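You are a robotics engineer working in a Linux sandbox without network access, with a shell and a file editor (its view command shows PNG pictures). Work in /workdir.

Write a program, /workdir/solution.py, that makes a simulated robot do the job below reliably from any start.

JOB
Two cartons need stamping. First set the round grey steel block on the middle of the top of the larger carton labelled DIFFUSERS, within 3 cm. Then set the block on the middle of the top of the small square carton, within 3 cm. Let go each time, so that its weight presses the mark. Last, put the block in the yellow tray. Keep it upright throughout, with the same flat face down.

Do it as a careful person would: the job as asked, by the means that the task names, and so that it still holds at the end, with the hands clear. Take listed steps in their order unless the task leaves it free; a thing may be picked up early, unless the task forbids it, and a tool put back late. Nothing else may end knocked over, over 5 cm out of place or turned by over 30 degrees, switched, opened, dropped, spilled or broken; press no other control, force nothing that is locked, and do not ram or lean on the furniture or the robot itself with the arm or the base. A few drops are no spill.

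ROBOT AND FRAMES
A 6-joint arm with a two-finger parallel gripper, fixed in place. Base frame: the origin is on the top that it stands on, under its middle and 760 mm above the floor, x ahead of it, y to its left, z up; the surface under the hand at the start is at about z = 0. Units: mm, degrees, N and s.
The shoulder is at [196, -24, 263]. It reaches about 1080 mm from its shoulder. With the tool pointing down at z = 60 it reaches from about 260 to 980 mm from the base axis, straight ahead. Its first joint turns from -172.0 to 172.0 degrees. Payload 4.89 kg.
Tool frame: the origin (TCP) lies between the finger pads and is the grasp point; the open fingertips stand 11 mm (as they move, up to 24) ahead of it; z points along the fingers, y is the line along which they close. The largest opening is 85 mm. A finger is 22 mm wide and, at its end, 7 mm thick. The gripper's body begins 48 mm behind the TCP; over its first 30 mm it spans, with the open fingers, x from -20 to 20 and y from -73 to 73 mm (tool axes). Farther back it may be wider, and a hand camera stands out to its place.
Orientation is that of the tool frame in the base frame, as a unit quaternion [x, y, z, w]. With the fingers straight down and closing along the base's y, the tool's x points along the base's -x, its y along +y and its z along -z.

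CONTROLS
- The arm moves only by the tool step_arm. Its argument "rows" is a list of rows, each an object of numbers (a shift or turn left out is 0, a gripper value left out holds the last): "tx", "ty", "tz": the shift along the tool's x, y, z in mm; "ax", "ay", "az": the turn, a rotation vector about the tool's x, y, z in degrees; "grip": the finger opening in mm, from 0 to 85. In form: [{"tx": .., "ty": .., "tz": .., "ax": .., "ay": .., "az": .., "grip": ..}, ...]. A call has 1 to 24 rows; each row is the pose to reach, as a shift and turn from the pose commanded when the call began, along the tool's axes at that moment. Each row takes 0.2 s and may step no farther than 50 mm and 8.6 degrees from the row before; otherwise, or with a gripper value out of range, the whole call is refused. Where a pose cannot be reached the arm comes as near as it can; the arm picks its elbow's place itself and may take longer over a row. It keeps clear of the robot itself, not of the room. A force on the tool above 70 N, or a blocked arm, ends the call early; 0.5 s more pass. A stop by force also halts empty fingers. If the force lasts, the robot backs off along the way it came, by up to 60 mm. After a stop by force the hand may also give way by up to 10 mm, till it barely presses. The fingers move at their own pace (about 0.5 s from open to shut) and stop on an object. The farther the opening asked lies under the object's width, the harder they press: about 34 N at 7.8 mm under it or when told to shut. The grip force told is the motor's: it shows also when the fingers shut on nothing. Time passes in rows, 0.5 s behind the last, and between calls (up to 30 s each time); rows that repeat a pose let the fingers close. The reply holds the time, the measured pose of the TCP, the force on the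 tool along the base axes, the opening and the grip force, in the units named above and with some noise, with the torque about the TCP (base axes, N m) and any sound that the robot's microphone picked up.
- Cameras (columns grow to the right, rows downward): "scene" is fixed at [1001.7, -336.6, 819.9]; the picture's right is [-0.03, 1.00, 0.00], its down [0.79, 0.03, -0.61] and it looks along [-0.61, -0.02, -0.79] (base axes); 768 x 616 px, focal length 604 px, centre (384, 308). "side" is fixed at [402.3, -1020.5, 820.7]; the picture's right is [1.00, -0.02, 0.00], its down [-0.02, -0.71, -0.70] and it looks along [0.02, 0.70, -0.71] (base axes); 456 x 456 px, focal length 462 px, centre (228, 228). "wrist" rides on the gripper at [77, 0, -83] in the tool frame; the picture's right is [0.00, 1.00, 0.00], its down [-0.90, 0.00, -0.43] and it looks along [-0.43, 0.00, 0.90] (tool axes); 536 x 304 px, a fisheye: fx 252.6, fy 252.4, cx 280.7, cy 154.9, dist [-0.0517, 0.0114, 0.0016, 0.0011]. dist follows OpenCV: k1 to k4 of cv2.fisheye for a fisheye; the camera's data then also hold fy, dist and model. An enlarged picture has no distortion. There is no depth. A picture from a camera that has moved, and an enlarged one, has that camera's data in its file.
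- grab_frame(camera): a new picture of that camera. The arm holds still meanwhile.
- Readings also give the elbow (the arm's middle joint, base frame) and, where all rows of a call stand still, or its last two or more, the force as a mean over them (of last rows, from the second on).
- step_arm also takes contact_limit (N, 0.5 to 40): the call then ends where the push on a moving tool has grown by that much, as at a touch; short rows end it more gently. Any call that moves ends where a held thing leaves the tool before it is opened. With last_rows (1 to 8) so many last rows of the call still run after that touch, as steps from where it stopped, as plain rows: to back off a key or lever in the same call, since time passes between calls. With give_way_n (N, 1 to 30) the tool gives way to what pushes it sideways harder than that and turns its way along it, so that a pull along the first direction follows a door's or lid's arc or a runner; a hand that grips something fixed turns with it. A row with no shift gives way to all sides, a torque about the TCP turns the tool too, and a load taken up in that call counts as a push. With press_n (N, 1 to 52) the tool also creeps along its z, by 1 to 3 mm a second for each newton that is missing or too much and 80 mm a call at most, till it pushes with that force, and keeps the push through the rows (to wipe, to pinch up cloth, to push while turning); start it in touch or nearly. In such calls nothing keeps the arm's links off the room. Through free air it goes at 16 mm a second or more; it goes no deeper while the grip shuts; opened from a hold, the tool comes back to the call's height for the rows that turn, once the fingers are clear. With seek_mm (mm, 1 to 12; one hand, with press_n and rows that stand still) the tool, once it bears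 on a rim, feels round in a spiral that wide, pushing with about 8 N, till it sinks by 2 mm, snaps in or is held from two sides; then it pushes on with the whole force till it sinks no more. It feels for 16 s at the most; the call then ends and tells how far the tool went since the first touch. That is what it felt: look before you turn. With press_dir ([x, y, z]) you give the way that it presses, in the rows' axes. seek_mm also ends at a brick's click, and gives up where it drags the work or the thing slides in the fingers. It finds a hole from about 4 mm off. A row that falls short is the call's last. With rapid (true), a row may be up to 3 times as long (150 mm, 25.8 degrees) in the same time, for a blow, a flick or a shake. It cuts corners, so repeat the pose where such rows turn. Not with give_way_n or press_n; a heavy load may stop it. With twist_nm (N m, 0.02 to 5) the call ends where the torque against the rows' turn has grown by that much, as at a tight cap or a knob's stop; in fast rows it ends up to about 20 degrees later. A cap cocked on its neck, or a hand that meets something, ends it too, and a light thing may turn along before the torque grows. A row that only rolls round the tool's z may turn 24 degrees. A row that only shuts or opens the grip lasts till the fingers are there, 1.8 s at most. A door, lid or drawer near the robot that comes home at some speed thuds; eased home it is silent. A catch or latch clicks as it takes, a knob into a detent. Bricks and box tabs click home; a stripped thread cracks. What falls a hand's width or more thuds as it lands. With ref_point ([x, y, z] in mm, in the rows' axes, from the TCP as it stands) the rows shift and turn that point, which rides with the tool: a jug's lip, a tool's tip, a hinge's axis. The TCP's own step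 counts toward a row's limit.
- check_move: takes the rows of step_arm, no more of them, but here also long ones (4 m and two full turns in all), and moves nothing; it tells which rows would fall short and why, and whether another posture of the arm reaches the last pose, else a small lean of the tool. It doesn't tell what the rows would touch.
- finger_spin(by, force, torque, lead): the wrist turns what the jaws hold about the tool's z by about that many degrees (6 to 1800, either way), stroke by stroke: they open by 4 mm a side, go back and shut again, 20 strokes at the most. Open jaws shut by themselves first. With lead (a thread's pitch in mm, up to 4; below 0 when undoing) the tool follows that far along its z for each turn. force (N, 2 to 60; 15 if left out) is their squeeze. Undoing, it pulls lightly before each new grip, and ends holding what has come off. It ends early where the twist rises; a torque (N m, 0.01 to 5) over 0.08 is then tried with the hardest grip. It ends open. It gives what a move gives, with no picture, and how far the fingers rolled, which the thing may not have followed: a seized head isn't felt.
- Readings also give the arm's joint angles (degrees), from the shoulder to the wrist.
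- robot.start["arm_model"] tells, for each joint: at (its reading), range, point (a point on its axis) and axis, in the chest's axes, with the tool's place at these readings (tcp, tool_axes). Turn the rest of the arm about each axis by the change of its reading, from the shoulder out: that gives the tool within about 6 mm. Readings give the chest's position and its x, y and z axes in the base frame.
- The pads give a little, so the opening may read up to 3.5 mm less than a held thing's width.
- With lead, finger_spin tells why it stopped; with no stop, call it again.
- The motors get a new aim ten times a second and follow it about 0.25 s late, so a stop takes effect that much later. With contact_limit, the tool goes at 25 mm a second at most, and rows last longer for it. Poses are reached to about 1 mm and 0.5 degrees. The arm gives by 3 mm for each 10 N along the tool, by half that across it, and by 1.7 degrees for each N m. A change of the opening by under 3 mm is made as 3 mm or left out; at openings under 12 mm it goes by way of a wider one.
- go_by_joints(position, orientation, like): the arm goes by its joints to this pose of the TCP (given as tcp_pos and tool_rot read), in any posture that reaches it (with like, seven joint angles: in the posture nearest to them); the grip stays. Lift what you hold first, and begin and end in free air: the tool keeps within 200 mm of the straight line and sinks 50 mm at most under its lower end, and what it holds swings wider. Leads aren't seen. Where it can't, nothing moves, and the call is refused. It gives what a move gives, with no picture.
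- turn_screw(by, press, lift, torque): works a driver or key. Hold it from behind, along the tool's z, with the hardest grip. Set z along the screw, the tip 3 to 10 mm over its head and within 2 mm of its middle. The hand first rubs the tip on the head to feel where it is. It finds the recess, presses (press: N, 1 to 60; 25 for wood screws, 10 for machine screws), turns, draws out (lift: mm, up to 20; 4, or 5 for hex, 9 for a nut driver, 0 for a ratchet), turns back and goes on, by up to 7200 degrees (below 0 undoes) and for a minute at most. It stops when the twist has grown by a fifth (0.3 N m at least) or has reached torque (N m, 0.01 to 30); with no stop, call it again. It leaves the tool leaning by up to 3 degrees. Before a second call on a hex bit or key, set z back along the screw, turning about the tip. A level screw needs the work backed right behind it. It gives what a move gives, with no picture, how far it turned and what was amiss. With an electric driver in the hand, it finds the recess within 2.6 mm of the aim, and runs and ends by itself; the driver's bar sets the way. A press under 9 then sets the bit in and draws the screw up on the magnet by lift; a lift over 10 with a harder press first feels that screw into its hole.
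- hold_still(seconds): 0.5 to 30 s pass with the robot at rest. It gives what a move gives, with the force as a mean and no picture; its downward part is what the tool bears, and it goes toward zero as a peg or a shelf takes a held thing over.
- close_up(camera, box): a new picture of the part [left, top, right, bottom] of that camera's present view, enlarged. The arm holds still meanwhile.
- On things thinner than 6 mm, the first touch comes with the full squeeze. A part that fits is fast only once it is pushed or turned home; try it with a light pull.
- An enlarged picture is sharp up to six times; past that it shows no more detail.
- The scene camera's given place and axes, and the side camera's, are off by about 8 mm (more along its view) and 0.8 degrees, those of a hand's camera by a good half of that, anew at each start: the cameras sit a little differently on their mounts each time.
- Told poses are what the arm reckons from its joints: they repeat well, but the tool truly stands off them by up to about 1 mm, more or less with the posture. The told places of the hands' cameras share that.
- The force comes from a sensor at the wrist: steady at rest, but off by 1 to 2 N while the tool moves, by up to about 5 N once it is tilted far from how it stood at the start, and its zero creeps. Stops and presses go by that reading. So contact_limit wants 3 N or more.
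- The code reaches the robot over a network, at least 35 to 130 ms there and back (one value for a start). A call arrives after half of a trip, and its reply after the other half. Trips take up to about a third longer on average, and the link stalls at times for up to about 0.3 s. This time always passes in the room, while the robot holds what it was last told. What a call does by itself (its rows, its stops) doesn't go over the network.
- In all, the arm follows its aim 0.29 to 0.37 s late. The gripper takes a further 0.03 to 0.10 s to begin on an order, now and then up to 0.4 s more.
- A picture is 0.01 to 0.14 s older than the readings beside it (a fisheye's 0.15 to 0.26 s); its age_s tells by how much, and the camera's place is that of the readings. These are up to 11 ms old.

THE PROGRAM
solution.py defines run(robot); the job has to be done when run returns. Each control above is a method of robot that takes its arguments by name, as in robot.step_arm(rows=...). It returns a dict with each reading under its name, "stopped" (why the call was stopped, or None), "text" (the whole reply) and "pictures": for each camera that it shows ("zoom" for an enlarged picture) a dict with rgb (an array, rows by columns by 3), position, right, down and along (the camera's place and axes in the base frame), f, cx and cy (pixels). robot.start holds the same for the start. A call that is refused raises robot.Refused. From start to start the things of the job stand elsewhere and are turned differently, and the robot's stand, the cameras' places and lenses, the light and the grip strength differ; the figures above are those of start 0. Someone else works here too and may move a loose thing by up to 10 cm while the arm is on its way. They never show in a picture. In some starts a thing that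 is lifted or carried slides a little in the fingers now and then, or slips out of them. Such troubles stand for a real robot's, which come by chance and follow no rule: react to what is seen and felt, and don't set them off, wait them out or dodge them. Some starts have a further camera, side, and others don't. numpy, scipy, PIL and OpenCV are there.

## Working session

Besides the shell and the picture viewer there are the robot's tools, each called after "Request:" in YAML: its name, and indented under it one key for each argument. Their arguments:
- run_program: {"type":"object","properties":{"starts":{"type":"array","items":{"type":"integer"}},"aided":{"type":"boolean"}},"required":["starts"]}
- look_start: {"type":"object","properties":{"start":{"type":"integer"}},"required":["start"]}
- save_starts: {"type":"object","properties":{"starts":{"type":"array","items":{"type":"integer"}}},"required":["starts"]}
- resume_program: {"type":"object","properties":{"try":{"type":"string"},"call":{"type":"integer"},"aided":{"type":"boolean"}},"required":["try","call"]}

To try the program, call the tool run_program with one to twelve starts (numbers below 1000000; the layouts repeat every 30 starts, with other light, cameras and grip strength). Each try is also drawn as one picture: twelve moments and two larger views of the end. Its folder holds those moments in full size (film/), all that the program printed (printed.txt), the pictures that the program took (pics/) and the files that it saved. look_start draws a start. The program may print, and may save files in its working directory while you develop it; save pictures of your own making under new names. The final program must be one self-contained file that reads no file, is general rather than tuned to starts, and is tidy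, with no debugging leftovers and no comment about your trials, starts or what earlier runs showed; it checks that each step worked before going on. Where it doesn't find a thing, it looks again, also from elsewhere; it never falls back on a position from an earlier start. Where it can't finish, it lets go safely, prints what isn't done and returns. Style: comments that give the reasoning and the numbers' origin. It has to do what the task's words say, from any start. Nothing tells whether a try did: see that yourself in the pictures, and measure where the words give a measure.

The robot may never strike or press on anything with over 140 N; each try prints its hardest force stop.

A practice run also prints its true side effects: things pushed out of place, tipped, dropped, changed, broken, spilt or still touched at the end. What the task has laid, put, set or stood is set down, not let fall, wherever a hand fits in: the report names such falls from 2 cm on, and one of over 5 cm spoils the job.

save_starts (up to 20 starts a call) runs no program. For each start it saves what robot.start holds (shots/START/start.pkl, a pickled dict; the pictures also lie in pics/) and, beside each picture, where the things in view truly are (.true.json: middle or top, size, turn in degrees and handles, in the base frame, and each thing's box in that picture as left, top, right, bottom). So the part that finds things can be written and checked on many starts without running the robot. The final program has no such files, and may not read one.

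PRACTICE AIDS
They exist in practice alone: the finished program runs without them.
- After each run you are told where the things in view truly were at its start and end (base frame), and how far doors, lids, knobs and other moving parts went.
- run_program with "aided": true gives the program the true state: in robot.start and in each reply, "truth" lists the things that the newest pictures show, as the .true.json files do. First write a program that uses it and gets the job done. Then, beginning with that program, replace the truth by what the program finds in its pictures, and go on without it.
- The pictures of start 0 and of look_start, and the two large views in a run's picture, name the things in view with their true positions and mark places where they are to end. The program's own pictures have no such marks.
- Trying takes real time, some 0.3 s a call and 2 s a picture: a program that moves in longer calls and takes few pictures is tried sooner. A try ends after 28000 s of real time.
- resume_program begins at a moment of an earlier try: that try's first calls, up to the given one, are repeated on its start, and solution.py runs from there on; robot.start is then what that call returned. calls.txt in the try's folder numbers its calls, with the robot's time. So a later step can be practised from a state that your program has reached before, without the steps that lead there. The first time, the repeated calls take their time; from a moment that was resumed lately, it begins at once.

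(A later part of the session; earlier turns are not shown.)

```bash
cd /workdir && ls && ls runs && wc -l main.py devtail.py && cat main.py
```

```text
a1.py
a2.py
a3.py
aided.py
devtail.py
feat.py
geo.py
main.py
mont.py
pics
r1.pkl
r2.pkl
r3.pkl
runs
shots
showlog.py
solution.py
st2.py
start0
stats.py
summ.py
t1.py
t2.py
t3.py
tr.py
v3.py
view
vis.py
003_start0
004_start1
004_start11
004_start12
004_start15
004_start19
004_start21
004_start23
004_start25
004_start26
004_start4
004_start6
004_start7
005_start6
006_start21
006_start26
006_start6
  800 main.py
   50 devtail.py
  850 total
"""Stamp two cartons with the steel block, then put the block in the yellow tray.

The fixed cameras tell roughly where things are; the wrist camera measures them
from above, just before the hand goes down and again after it has let go. All
ways down are made by touch. Units: mm, degrees, N; positions in the base frame.
"""
import math
from collections import namedtuple

import cv2
import numpy as np
from scipy.optimize import least_squares
from scipy.spatial.transform import Rotation

# top and foot: length and width at the upper and lower end; seat: the height at
# which the block stands there; period: the turn after which the shape repeats.
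Shape = namedtuple("Shape", "name colour top foot height seat period")
# score: share of the outline that shows as a colour edge; seen: share that is in sight.
Fit = namedtuple("Fit", "xy yaw score seen")
Block = namedtuple("Block", "xy seat score seen")
# yaw: the way the wrist camera faces; lean: tilt about the closing line, top away from the camera.
Pose = namedtuple("Pose", "xyz yaw lean")

# The things' own dimensions. The two cartons are told apart by them.
LARGE = Shape("large carton", "card", (200, 150), (200, 150), 110, 110, 180)
SMALL = Shape("small carton", "card", (130, 130), (130, 130), 60, 60, 90)
TRAY = Shape("yellow tray", "yellow", (140, 100), (128, 88), 28, 4, 180)
TARGETS = (LARGE, SMALL, TRAY)
BLOCK_RADIUS, BLOCK_HEIGHT = 28.5, 22.0
FACE_RADIUS = 27.3  # the block's bright top face, inside its chamfer

# The robot's own build: its first joint's axis and the plate that it is bolted to.
BASE_AXIS = np.array([60.0, 0.0])
PLATE = Shape("plate", None, (280, 355), (280, 355), 105, None, 180)
PLATE_FIT = Fit(np.array([0.0, -25.0]), 0.0, 1.0, 1.0)
ROOMY_RADIUS = 340  # closer to the axis, wrist and elbow come near the robot's body

TRAVEL_Z = 190   # a carried block clears the large carton by over 50 mm
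FREE_Z = 150     # down to here, the fingertips stay 25 mm above the tallest thing
GRIP_Z = 23      # TCP over the seat: the fingertips, 20 ahead when gripping, just clear it
PAUSE_Z = 45     # last look this far above the grip: fingers and block still clear the tray's rim
OPENING = 76     # 9 mm of play on each side of the block, and the fingers still fit into the tray
TOLERANCE = 20   # the task allows 30 mm from the middle; 10 are kept for measuring error

# Scores from which a find is trusted. Look-alikes (stool, label) stay below them.
SHAPE_SURE, BLOCK_SURE = 0.5, 0.8
BLOCK_FAIR = 0.55  # enough where the block is already expected


class Unfinished(Exception):
    """The job cannot go on."""


class Slipped(Exception):
    """The block has left the fingers."""


# ------------------------------------------------------------------- geometry

def ramp(value, zero, one):
    return np.clip((value - zero) / (one - zero), 0.0, 1.0)


def wrap(degrees):
    return (degrees + 180) % 360 - 180


def distance(a, b):
    return np.linalg.norm(np.subtract(a, b), axis=-1)


def heading(degrees):
    angle = np.radians(degrees)
    return np.stack([np.cos(angle), np.sin(angle)], -1)


def bearing(points):
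    """Direction of the points as seen from the first joint."""
    return np.degrees(np.arctan2(points[..., 1] - BASE_AXIS[1], points[..., 0] - BASE_AXIS[0]))


def at_height(xy, z):
    xy = np.asarray(xy, float)
    return np.concatenate([xy, np.full(xy.shape[:-1] + (1,), z)], -1)


def disc(centre, radius, step):
    """Grid points that fill a circle."""
    ticks = np.arange(-radius, radius + step / 2, step)
    points = np.stack(np.meshgrid(ticks, ticks), -1).reshape(-1, 2)
    return points[distance(points, 0) <= radius] + centre


def work_area(step):
    """Grid points within reach, leaving out the robot's foot and what lies behind it."""
    points = disc(BASE_AXIS, 1000, step)
    return points[(distance(points, BASE_AXIS) > 190) & (np.abs(bearing(points)) < 125)]


def lattice(xs, ys, zs):
    return np.array([[x, y, z] for x in xs for y in ys for z in zs], float)


def beyond_outline(shape, fit, xy):
    """How far the points lie outside the shape as seen from above; negative inside."""
    local = (xy - fit.xy) @ heading([fit.yaw, fit.yaw + 90]).T
    over = np.abs(local) - np.array(shape.top) / 2
    return distance(np.maximum(over, 0), 0) + np.minimum(over.max(-1), 0)


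def corners_of(shape, poses):
    """The eight corners (0-3 top, 4-7 foot) for each pose (x, y, yaw)."""
    signs = np.array([[1, 1], [-1, 1], [-1, -1], [1, -1]])
    local = np.concatenate([signs * shape.top, signs * shape.foot]) / 2
    along, across = heading(poses[:, 2])[:, None], heading(poses[:, 2] + 90)[:, None]
    corners = at_height(poses[:, None, :2] + local[:, :1] * along + local[:, 1:] * across, 0.0)
    corners[:, :4, 2] = shape.height
    return corners


def orientation(yaw, lean):
    return Rotation.from_euler("ZY", [yaw, 180 + lean], degrees=True)


# ------------------------------------------------------------------- pictures

class View:
    """A picture with its camera model and the colour maps that the finders use."""

    def __init__(self, picture):
        self.lens = picture
        self.eye = np.array(picture["position"], float)
        self.axes = np.array([picture["right"], picture["down"], picture["along"]], float)
        self.fisheye = picture.get("model") == "fisheye"
        # Logarithms make colour ratios independent of brightness; the 8 tames the grain in black.
        log = np.log(cv2.GaussianBlur(np.asarray(picture["rgb"], np.float32), (0, 0), 0.7) + 8)
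        light, red, warm = log.mean(2), log[..., 0] - log[..., 1], log[..., 0] - log[..., 2]
        self.visible = np.ones(light.shape, np.float32)
        if self.fisheye:
            border = cv2.morphologyEx((light < 2.7).astype(np.uint8), cv2.MORPH_OPEN, np.ones((5, 5)))
            self.visible[cv2.dilate(border, np.ones((7, 7))) > 0] = 0
        # Table, floor and walls are a bluish grey, so their median tells the exposure
        # and most of the colour cast.
        grey = (np.abs(warm) < 0.35) & (light > 3.8)
        if grey.any():
            light -= np.median(light[grey])
            red -= 0.7 * np.median(red[grey]) + 0.035
            warm -= 0.7 * np.median(warm[grey]) + 0.05
        self.light, self.warm = light, warm
        # Warmth: steel -0.08, table and walls under 0.15, card 0.6, tray over 0.8.
        # Hue: tray under 0.27, card 0.31 to 0.5, red things over 0.6.
        hue = red / np.maximum(warm, 0.05)
        self.colours = {
            "card": ramp(warm, 0.15, 0.4) * ramp(hue, 0.25, 0.31) * ramp(hue, 0.72, 0.6),
            "yellow": ramp(warm, 0.25, 0.65) * ramp(hue, 0.32, 0.26),
        }

    def project(self, points):
        x, y, z = np.moveaxis((points - self.eye) @ self.axes.T, -1, 0)
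        lens = self.lens
        if self.fisheye:
            off_axis = np.hypot(x, y) + 1e-9
            angle = np.minimum(np.arctan2(off_axis, z), 1.5)
            scale = angle * np.polyval([*lens["dist"][::-1], 1], angle ** 2) / off_axis
        else:
            scale = 1 / np.maximum(z, 1)
        return np.stack([lens["cx"] + lens["f"] * x * scale,
                         lens["cy"] + lens.get("fy", lens["f"]) * y * scale], -1)

    def sample(self, points, *images):
        """The images' values where the points appear; 0 outside the picture."""
        pixels = np.clip(self.project(points), -9, 9999).reshape(-1, 2).astype(np.float32)
        count = len(pixels)
        # cv2.remap takes fewer than 32768 columns, so the list is folded into rows.
        pixels = np.pad(pixels, ((0, -count % 1024), (0, 0))).reshape(-1, 1024, 2)
        return [cv2.remap(np.asarray(image, np.float32), pixels, None, cv2.INTER_LINEAR)
                .ravel()[:count].reshape(points.shape[:-1]) for image in images]

    def cover(self, corners):
        """Mask of the pixels that the convex body with these corners covers."""
        # Points between the corners follow the fisheye's bending of straight edges.
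        points = np.concatenate([(corners[:, None] * t + corners[None] * (1 - t)).reshape(-1, 3)
                                 for t in (0.1, 0.25, 0.5)])
        points = points[(points - self.eye) @ self.axes[2] > 1]
        mask = np.zeros(self.light.shape, np.uint8)
        if len(points):
            hull = cv2.convexHull(np.clip(self.project(points), -3000, 3000).astype(np.int32))
            cv2.fillConvexPoly(mask, hull, 1)
        return mask > 0

    def cover_shape(self, shape, fit):
        return self.cover(corners_of(shape, at_height([fit.xy], fit.yaw))[0])

    def hide_robot(self, position, rotation, width, holding):
        """Mark what fingers, held block and plate hide, with a few mm to spare."""
        inner, parts = width / 2, []
        for side in (-1, 1):
            parts.append(lattice((-15, 15), (side * (inner - 4), side * (inner + 16)), (-30, 24 - width / 10)))
            parts.append(lattice((-20, 20), (side * (inner - 6), side * (inner + 36)), (-60, -14)))
        if holding:
            ring = heading(np.arange(0, 360, 30)) * (BLOCK_RADIUS + 6)
            parts.append(np.concatenate([at_height(ring, -5), at_height(ring, 30)]))
        for part in parts:
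            self.visible[self.cover(position + rotation.apply(part))] = 0
        self.visible[self.cover(corners_of(PLATE, at_height([PLATE_FIT.xy], 0))[0, :4])] = 0


# ----------------------------------------------------- finding cartons and tray

# A box's edges as two corners and the two faces that meet there (0-3 sides, 4 top, 5 underside),
# and its faces as three corners in the order that gives an outward normal.
EDGES = np.array([(i, (i + 1) % 4, i, 4) for i in range(4)]
                 + [(4 + i, 4 + (i + 1) % 4, i, 5) for i in range(4)]
                 + [(i, 4 + i, (i - 1) % 4, i) for i in range(4)])
FACES = np.array([(i, 4 + i, (i + 1) % 4) for i in range(4)] + [(0, 1, 3), (4, 7, 5)])


def rate_poses(view, shape, poses, visible, gaps, per_edge):
    """Score and seen share of each pose (x, y, yaw).

    At the right pose the shape's colour lies just inside its silhouette and not
    just outside it (gaps: how many mm to either side), and it fills the top.
    """
    corners = corners_of(shape, poses)
    a, b, c = (corners[:, FACES[:, i]] for i in range(3))
    facing = (np.cross(b - a, c - a) * (view.eye - a)).sum(-1) > 0
    on_silhouette = facing[:, EDGES[:, 2]] != facing[:, EDGES[:, 3]]
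    start, end = corners[:, EDGES[:, 0]], corners[:, EDGES[:, 1]]
    outward = np.cross(end - start, start - view.eye)
    outward /= distance(outward, 0)[..., None] + 1e-9
    outward *= np.sign((outward * (start - corners.mean(1, keepdims=True))).sum(-1, keepdims=True))
    # An edge counts by its length as the camera sees it.
    weight = on_silhouette * distance(*((p - view.eye) / distance(p, view.eye)[..., None] for p in (start, end)))
    weight = (weight / (weight.sum(1, keepdims=True) + 1e-9))[..., None] / per_edge / len(gaps)
    points = start[:, :, None] + ((np.arange(per_edge) + 0.5) / per_edge)[:, None] * (end - start)[:, :, None]
    colour, score, seen = view.colours[shape.colour], 0, 0
    for gap in gaps:
        inside, inside_seen = view.sample(points - gap * outward[:, :, None], colour, visible)
        outside, outside_seen = view.sample(points + gap * outward[:, :, None], colour, visible)
        share = weight * inside_seen * outside_seen
        score = score + (share * (inside - outside)).sum((1, 2))
        seen = seen + share.sum((1, 2))
    # The top is probed towards its corners, since the block may stand in its middle.
    middle = corners[:, :4].mean(1, keepdims=True)
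    top = np.concatenate([middle + part * (corners[:, :4] - middle) for part in (0.55, 0.75)], 1)
    filled, top_seen = view.sample(top, colour, visible)
    return score - 0.5 * (top_seen * (1 - filled)).mean(1), seen


def find_shape(view, shape, spots, taken=None):
    """The best fit of the shape with its middle near one of the spots; taken masks pixels to leave out."""
    visible = view.visible if taken is None else view.visible * ~taken
    probes = at_height(spots[:, None] + heading(np.arange(0, 360, 45)) * (min(shape.top) / 2 - 12), shape.height)
    filled, seen = view.sample(probes, view.colours[shape.colour], visible)
    spots = spots[((filled * seen).sum(1) > 2) & (((1 - filled) * seen).sum(1) < 4.5)]
    if not len(spots):
        return None
    poses = np.concatenate([at_height(spots, yaw) for yaw in range(0, shape.period, 10)])
    rough = np.concatenate([rate_poses(view, shape, part, visible, (10,), 3)[0]
                            for part in np.array_split(poses, len(poses) // 4000 + 1)])
    # Climb from the three best separate places, in ever finer steps.
    moves, fits = lattice(*[(0, -1, 1)] * 3) * (1, 1, 0.6), []
    for _ in range(3):
        pose = poses[rough.argmax()]
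        rough[distance(poses[:, :2], pose[:2]) < 25] = -9
        for step in (6, 3, 1.5, 0.7):
            for _ in range(8):
                score, seen = rate_poses(view, shape, pose + moves * step, visible, (1.5, 4, 9), 8)
                best = score.argmax()
                pose = pose + moves[best] * step
                if best == 0:
                    break
        fits.append(Fit(pose[:2], pose[2], score[best], seen[best]))
    return best_of(fits)


def best_of(finds):
    return max((find for find in finds if find), key=lambda find: find.score, default=None)


# ------------------------------------------------------------ finding the block

def rim_contrast(view, spots, seat, radius, gap, spokes):
    """How clearly the top face's rim shows on each spoke (1 is clear), and whether it is in sight."""
    inner, outer = (view.sample(at_height(spots[:, None] + spokes * (radius + side), seat + BLOCK_HEIGHT),
                                view.light, view.warm, view.visible) for side in (-gap, gap))
    # The face is lighter than the block's side and shadow, and greyer than card or tray.
    return np.maximum((inner[0] - outer[0]) / 0.2, (outer[1] - inner[1]) / 0.35), inner[2] * outer[2]


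def measure_block(view, seat, spot):
    """Fit a circle to the rim near the spot, and rate how much it looks like the block's face."""
    pixel = distance(at_height(spot, seat + BLOCK_HEIGHT), view.eye) / view.lens["f"]
    gap = max(1.5, 1.5 * pixel)
    spokes = heading(np.arange(0, 360, 7.5))
    system = at_height(spokes, 1.0)
    radius = FACE_RADIUS
    for span in (5, 3, 2):
        radii = radius + np.linspace(-span, span, 25)
        contrast, seen = rim_contrast(view, np.tile(spot, (25, 1)), seat, radii[:, None, None], gap, spokes)
< truncated lines 350-527 >
...  lattice((-58, -38, 38), (-22, 22), (-75,)),                                                # body
    lattice((60, 100), (-18, 18), (-72,)),                                                     # camera
])


def crowding(pose, obstacles, clutter):
    """0 if the hand has 30 mm of room all round; 1 for each thing that it touches, and more for cutting in."""
    points = pose.xyz + orientation(pose.yaw, pose.lean).apply(HAND)
    gaps = []
    for shape, fit in obstacles:
        sideways = beyond_outline(shape, fit, points[:, :2])
        if shape is TRAY:
            # Only its sloping wall, the outer 8 mm, is in the way.
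            sideways = np.abs(sideways + 4) - 4
        gaps.append(np.maximum(sideways, points[:, 2] - shape.height).min())
    if len(clutter):
        sideways = distance(points[:, None, :2], clutter).min(1) - 3
        gaps.append(np.maximum(sideways, points[:, 2] - TRAY.height).min())
    return sum((max(30 - gap, 0) / 30) ** 3 for gap in gaps)


# --------------------------------------------------------------------- the job

class Job:
    def __init__(self, robot):
        self.robot = robot
        self.arm = Arm(robot)
        self.fixed_cameras = [name for name in robot.start["pictures"] if name != "wrist"]
        self.mount = None   # the wrist camera's shift and turn, once measured
        self.view = None    # the latest wrist picture
        self.fits = {}      # where cartons and tray were last seen
        self.block = None   # where the block was last seen
        self.source = None  # the pose in which the block was picked up
        self.todo = list(TARGETS)

    # Looking

    def look(self):
        arm = self.arm
        view = View(self.robot.grab_frame(camera="wrist")["pictures"]["wrist"])
        view.hide_robot(arm.position, arm.rotation, arm.width, arm.holding)
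        if self.mount:
            shift, turn = self.mount
            view.eye = view.eye + arm.rotation.apply(shift)
            view.axes = (arm.rotation * turn * arm.rotation.inv()).apply(view.axes)
        self.view = view
        for shape, fit in self.fits.items():
            # A thing may have been moved by 100 mm, and a fixed camera may be off by 40.
            fit = self.shape_in(view, shape, disc(fit.xy, 140, 10))
            if fit and fit.score > SHAPE_SURE and fit.score > 0.7 * fit.seen:
                self.fits[shape] = fit
        return view

    def shape_in(self, view, shape, spots=None):
        # The small carton's outline would partly fit into a corner of the large one.
        taken = view.cover_shape(LARGE, self.fits[LARGE]) if shape is SMALL and LARGE in self.fits else None
        return find_shape(view, shape, work_area(12) if spots is None else spots, taken)

    def block_in(self, view):
        """The block, wherever it stands: on a carton, in the tray or on the table."""
        spots = work_area(4)
        on_table, finds = np.ones(len(spots), bool), []
        for shape, fit in self.fits.items():
            beyond = beyond_outline(shape, fit, spots)
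            finds.append(find_block(view, shape.seat, spots[beyond < (-10 if shape is TRAY else 15)]))
            on_table &= beyond > -10
        return best_of(finds + [find_block(view, 0, spots[on_table])])

    def look_from_above(self, xy, z, turn=0):
        """A wrist picture from over this place, or from as near to it as the arm comes with ease."""
        around = bearing(xy)
        xy = BASE_AXIS + heading(around) * np.clip(distance(xy, BASE_AXIS), ROOMY_RADIUS, 880)
        lean = self.source.lean if self.arm.holding else 0
        self.arm.travel(Pose(at_height(xy, z), around + turn, lean))
        return self.look()

    def search_views(self):
        """Pictures from ever other places: the fixed cameras, and the wrist on a sweep over the table."""
        known = [fit.xy for fit in self.fits.values()] or [self.arm.position[:2]]
        middle = bearing(np.mean(known, 0))
        for radius, turn in ((0, 0), (480, 0), (480, 45), (720, 25), (720, -25), (480, -45), (380, 0)):
            if radius:
                yield self.look_from_above(BASE_AXIS + heading(np.clip(middle + turn, -105, 105)) * radius, 300)
            # With the arm in a new place, the fixed cameras see what it has hidden.
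            for name in self.fixed_cameras:
                yield View(self.robot.grab_frame(camera=name)["pictures"][name])

    def locate(self, name, finder, last, z, sure, fair):
        """Find a thing and measure it from straight above, beginning where it was last seen."""
        def from_above(xy):
            for turn in (0, 0, 50):
                find = finder(self.look_from_above(xy, z, turn))
                if not find or find.score < fair:
                    return None
                if distance(find.xy, xy) < 45 and find.score > sure:
                    return find
                xy, doubtful = find.xy, find
            doubts.append(doubtful)
            return None

        doubts = []
        find = from_above(last.xy) if last else None
        views = self.search_views()
        while not find:
            view = next(views, None)
            if view is None:
                break
            hint = finder(view)
            if hint and hint.score > sure:
                find = from_above(hint.xy)
        find = find or best_of(doubts)
        if not find:
            raise Unfinished(f"the {name} was not found")
        return find

    def locate_shape(self, shape):
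        self.fits[shape] = self.locate(shape.name, lambda view: self.shape_in(view, shape), self.fits.get(shape),
                                       max(TRAVEL_Z, shape.height + 120), SHAPE_SURE, 0.35)

    def locate_block(self):
        z = 220 + (self.block.seat / 2 if self.block else 0)
        self.block = self.locate("block", self.block_in, self.block, z, BLOCK_SURE, BLOCK_FAIR)

    def survey(self):
        """First places of all things, so that no long search is needed with the block in hand."""
        views = [View(self.robot.start["pictures"][name]) for name in self.fixed_cameras]
        for shape in TARGETS:
            fit = best_of(self.shape_in(view, shape) for view in views)
            if fit and fit.score > SHAPE_SURE:
                self.fits[shape] = fit
        block = best_of(self.block_in(view) for view in views)
        self.block = block if block and block.score > BLOCK_FAIR else None
        for shape in TARGETS:
            if shape not in self.fits:
                self.locate_shape(shape)

    def calibrate(self):
        """Measure the wrist camera's mount on the block: uncorrected, it may aim at the pads' edges."""
        for _ in range(3):
            self.locate_block()
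            block, sightings = self.block, []
            for turn, z in ((0, 220), (-60, 260), (-60, FREE_Z), (60, FREE_Z), (60, 260)):
                view = self.look_from_above(block.xy, z + block.seat, turn)
                find = find_block(view, block.seat, disc(block.xy, 24, 3))
                if find and find.score > BLOCK_SURE:
                    sightings.append((view.eye, self.arm.rotation, find))
            if len(sightings) >= 4:
                shift, turn, left = fit_mount(sightings)
                # More disagreement than this means that the block was moved meanwhile.
                if left < 1.5:
                    self.mount = shift, turn
                    return
        print("The wrist camera could not be calibrated; its told place is used.")

    # Planning

    def plan(self, xy, seat, leans, clutter=(), avoid=()):
        """Reachable poses for the block at this place, those with the most room first."""
        obstacles = [(shape, fit) for shape, fit in self.fits.items() if shape is TRAY or shape.seat != seat]
        obstacles.append((PLATE, PLATE_FIT))
        rated = []
        for lean in leans:
            # The last joint allows these turns from the arm's bearing at any radius.
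            for turn in range(-160, 131, 10):
                pose = grip_pose(xy, seat, bearing(xy) + turn, lean)
                cost = crowding(pose, obstacles, clutter) + abs(turn) / 2000 + abs(lean) / 40
                cost += sum(abs(wrap(pose.yaw - yaw)) < 25 for yaw in avoid)
                rated.append((cost, pose))
        return (pose for _, pose in sorted(rated, key=lambda pair: pair[0]) if self.arm.can_reach(pose))

    def plan_placing(self, shape, lean):
        return next(self.plan(self.fits[shape].xy, shape.seat, [lean]), None)

    def plan_picking(self, shape, avoid):
        """A grip on the block that also serves to set it on the shape.

        The hand leans only where it must, and only about the closing line: the pads
        stay vertical, and the block stays upright as long as the lean is kept.
        """
        block, clutter = self.block, ()
        if block.seat == 0:
            # Whatever is coloured on the grey table is in the way, known or not.
            around = disc(block.xy, 90, 4)
            warm, seen = self.view.sample(at_height(around, 12), self.view.warm, self.view.visible)
            clutter = around[(warm > 0.35) & (seen > 0.5)]
        serves = {}
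        for pose in self.plan(block.xy, block.seat, (0, 12, -12, 24, -24), clutter, avoid):
            if pose.lean not in serves:
                serves[pose.lean] = self.plan_placing(shape, pose.lean) is not None
            if serves[pose.lean]:
                return pose
        raise Unfinished(f"the arm cannot take the block from where it is to the {shape.name}")

    # Acting

    def block_near(self, play):
        """Where the block is now, or None if it is over play mm from where it was."""
        view, block = self.look(), self.block
        find = find_block(view, block.seat, disc(block.xy, 15, 3))
        if find and find.score > BLOCK_FAIR and find.seen > 0.8:
            return find if distance(find.xy, block.xy) < play else None
        # Behind the plate it cannot be checked; the touch and the grip's width will tell.
        return block if measure_block(view, block.seat, block.xy).seen <= 0.8 else None

    def pick(self, shape):
        """Take the block, which has just been located, for setting it on the shape."""
        arm, avoid = self.arm, []
        for attempt in range(6):
            if attempt:
                self.locate_block()
            pose = self.plan_picking(shape, avoid)
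            if not (arm.travel(raised(pose, TRAVEL_Z)) and arm.lower(raised(pose, pose.xyz[2] + PAUSE_Z))):
                avoid.append(pose.yaw)
                continue
            block = self.block_near(7)
            if not block:
                continue
            self.block, pose = block, grip_pose(block.xy, block.seat, pose.yaw, pose.lean)
            if not arm.lower(pose):
                avoid.append(pose.yaw)
                continue
            if not self.block_near(6):
                continue
            if arm.close():
                self.source = pose
                return
            arm.open()
        raise Unfinished("the block could not be gripped")

    def stays_put(self, shape, fit, play):
        """Whether the shape still stands as fitted, as far as the close view shows."""
        now = self.shape_in(self.look(), shape, disc(fit.xy, 120, 10))
        if not now:
            return False
        return distance(now.xy, fit.xy) < play or now.score < 0.3

    def touch_down(self, pose):
        """Lower the held block till it bears. True if it does so at about the pose's height."""
        arm, z = self.arm, pose.xyz[2]
        # The block weighs 4.3 N, so a push of 5 means that it stands. Short rows make the touch gentle.
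        if arm.lower(raised(pose, z + 10)):
            arm.move(raised(pose, z - 10), step=2.5, contact_limit=5)
        # It may have slid down in the fingers; the tray's rim would stop it 24 mm high.
        return -7 < arm.position[2] - z < 17

    def place(self, shape):
        """Set the held block on the shape's middle and let go. False if it is still in the hand."""
        arm = self.arm
        for _ in range(4):
            self.locate_shape(shape)
            fit, pose = self.fits[shape], self.plan_placing(shape, self.source.lean)
            if not pose:
                break
            if (arm.travel(raised(pose, TRAVEL_Z)) and arm.lower(raised(pose, pose.xyz[2] + PAUSE_Z))
                    and self.stays_put(shape, fit, 10) and self.touch_down(pose) and self.stays_put(shape, fit, 15)):
                arm.open()
                self.block = self.block._replace(xy=fit.xy, seat=shape.seat)
                return True
        return False

    def put_back(self):
        """Set a held block down where it came from, by touch, and let go."""
        arm, pose = self.arm, self.source
        arm.travel(raised(pose, TRAVEL_Z))
        if not self.touch_down(pose) and arm.position[2] < pose.xyz[2]:
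            # What it stood on is gone: feel on down to the table.
            arm.move(raised(arm.pose, GRIP_Z - 8), step=4, contact_limit=5)
        arm.open()

    def rests_on(self, shape):
        """Whether the block, just located, stands free where the task wants it."""
        block, fit = self.block, self.fits[shape]
        if block.seat != shape.seat:
            return False
        if shape is TRAY:
            return beyond_outline(shape, fit, block.xy) < -BLOCK_RADIUS
        return distance(block.xy, fit.xy) < TOLERANCE

    def deliver(self, shape):
        arm = self.arm
        for _ in range(10):
            try:
                self.pick(shape)
                placed = self.place(shape)
                if not placed:
                    self.put_back()
            except Slipped:
                print("The block slipped out of the fingers; it is picked up again.")
                placed = False
                self.block = self.block._replace(xy=arm.position[:2])
                arm.rise()
                arm.open()
            self.locate_block()
            if placed and self.rests_on(shape):
                return
        raise Unfinished(f"the block could not be set on the {shape.name}")

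    def work(self):
        self.survey()
        self.arm.open()
        self.calibrate()
        self.locate_block()
        while self.todo:
            self.deliver(self.todo[0])
            print(f"The block was set down and let go: {self.todo.pop(0).name}.")

    def withdraw(self):
        """Leave the hand empty and clear of everything."""
        try:
            if self.arm.holding:
                self.put_back()
        except Slipped:
            print("The block slipped out of the fingers.")
        self.arm.rise()


def run(robot):
    job = Job(robot)
    try:
        job.work()
    except (Unfinished, robot.Refused) as trouble:
        print(f"Stopped: {trouble}. Not done: {', '.join(shape.name for shape in job.todo)}.")
    job.withdraw()
```

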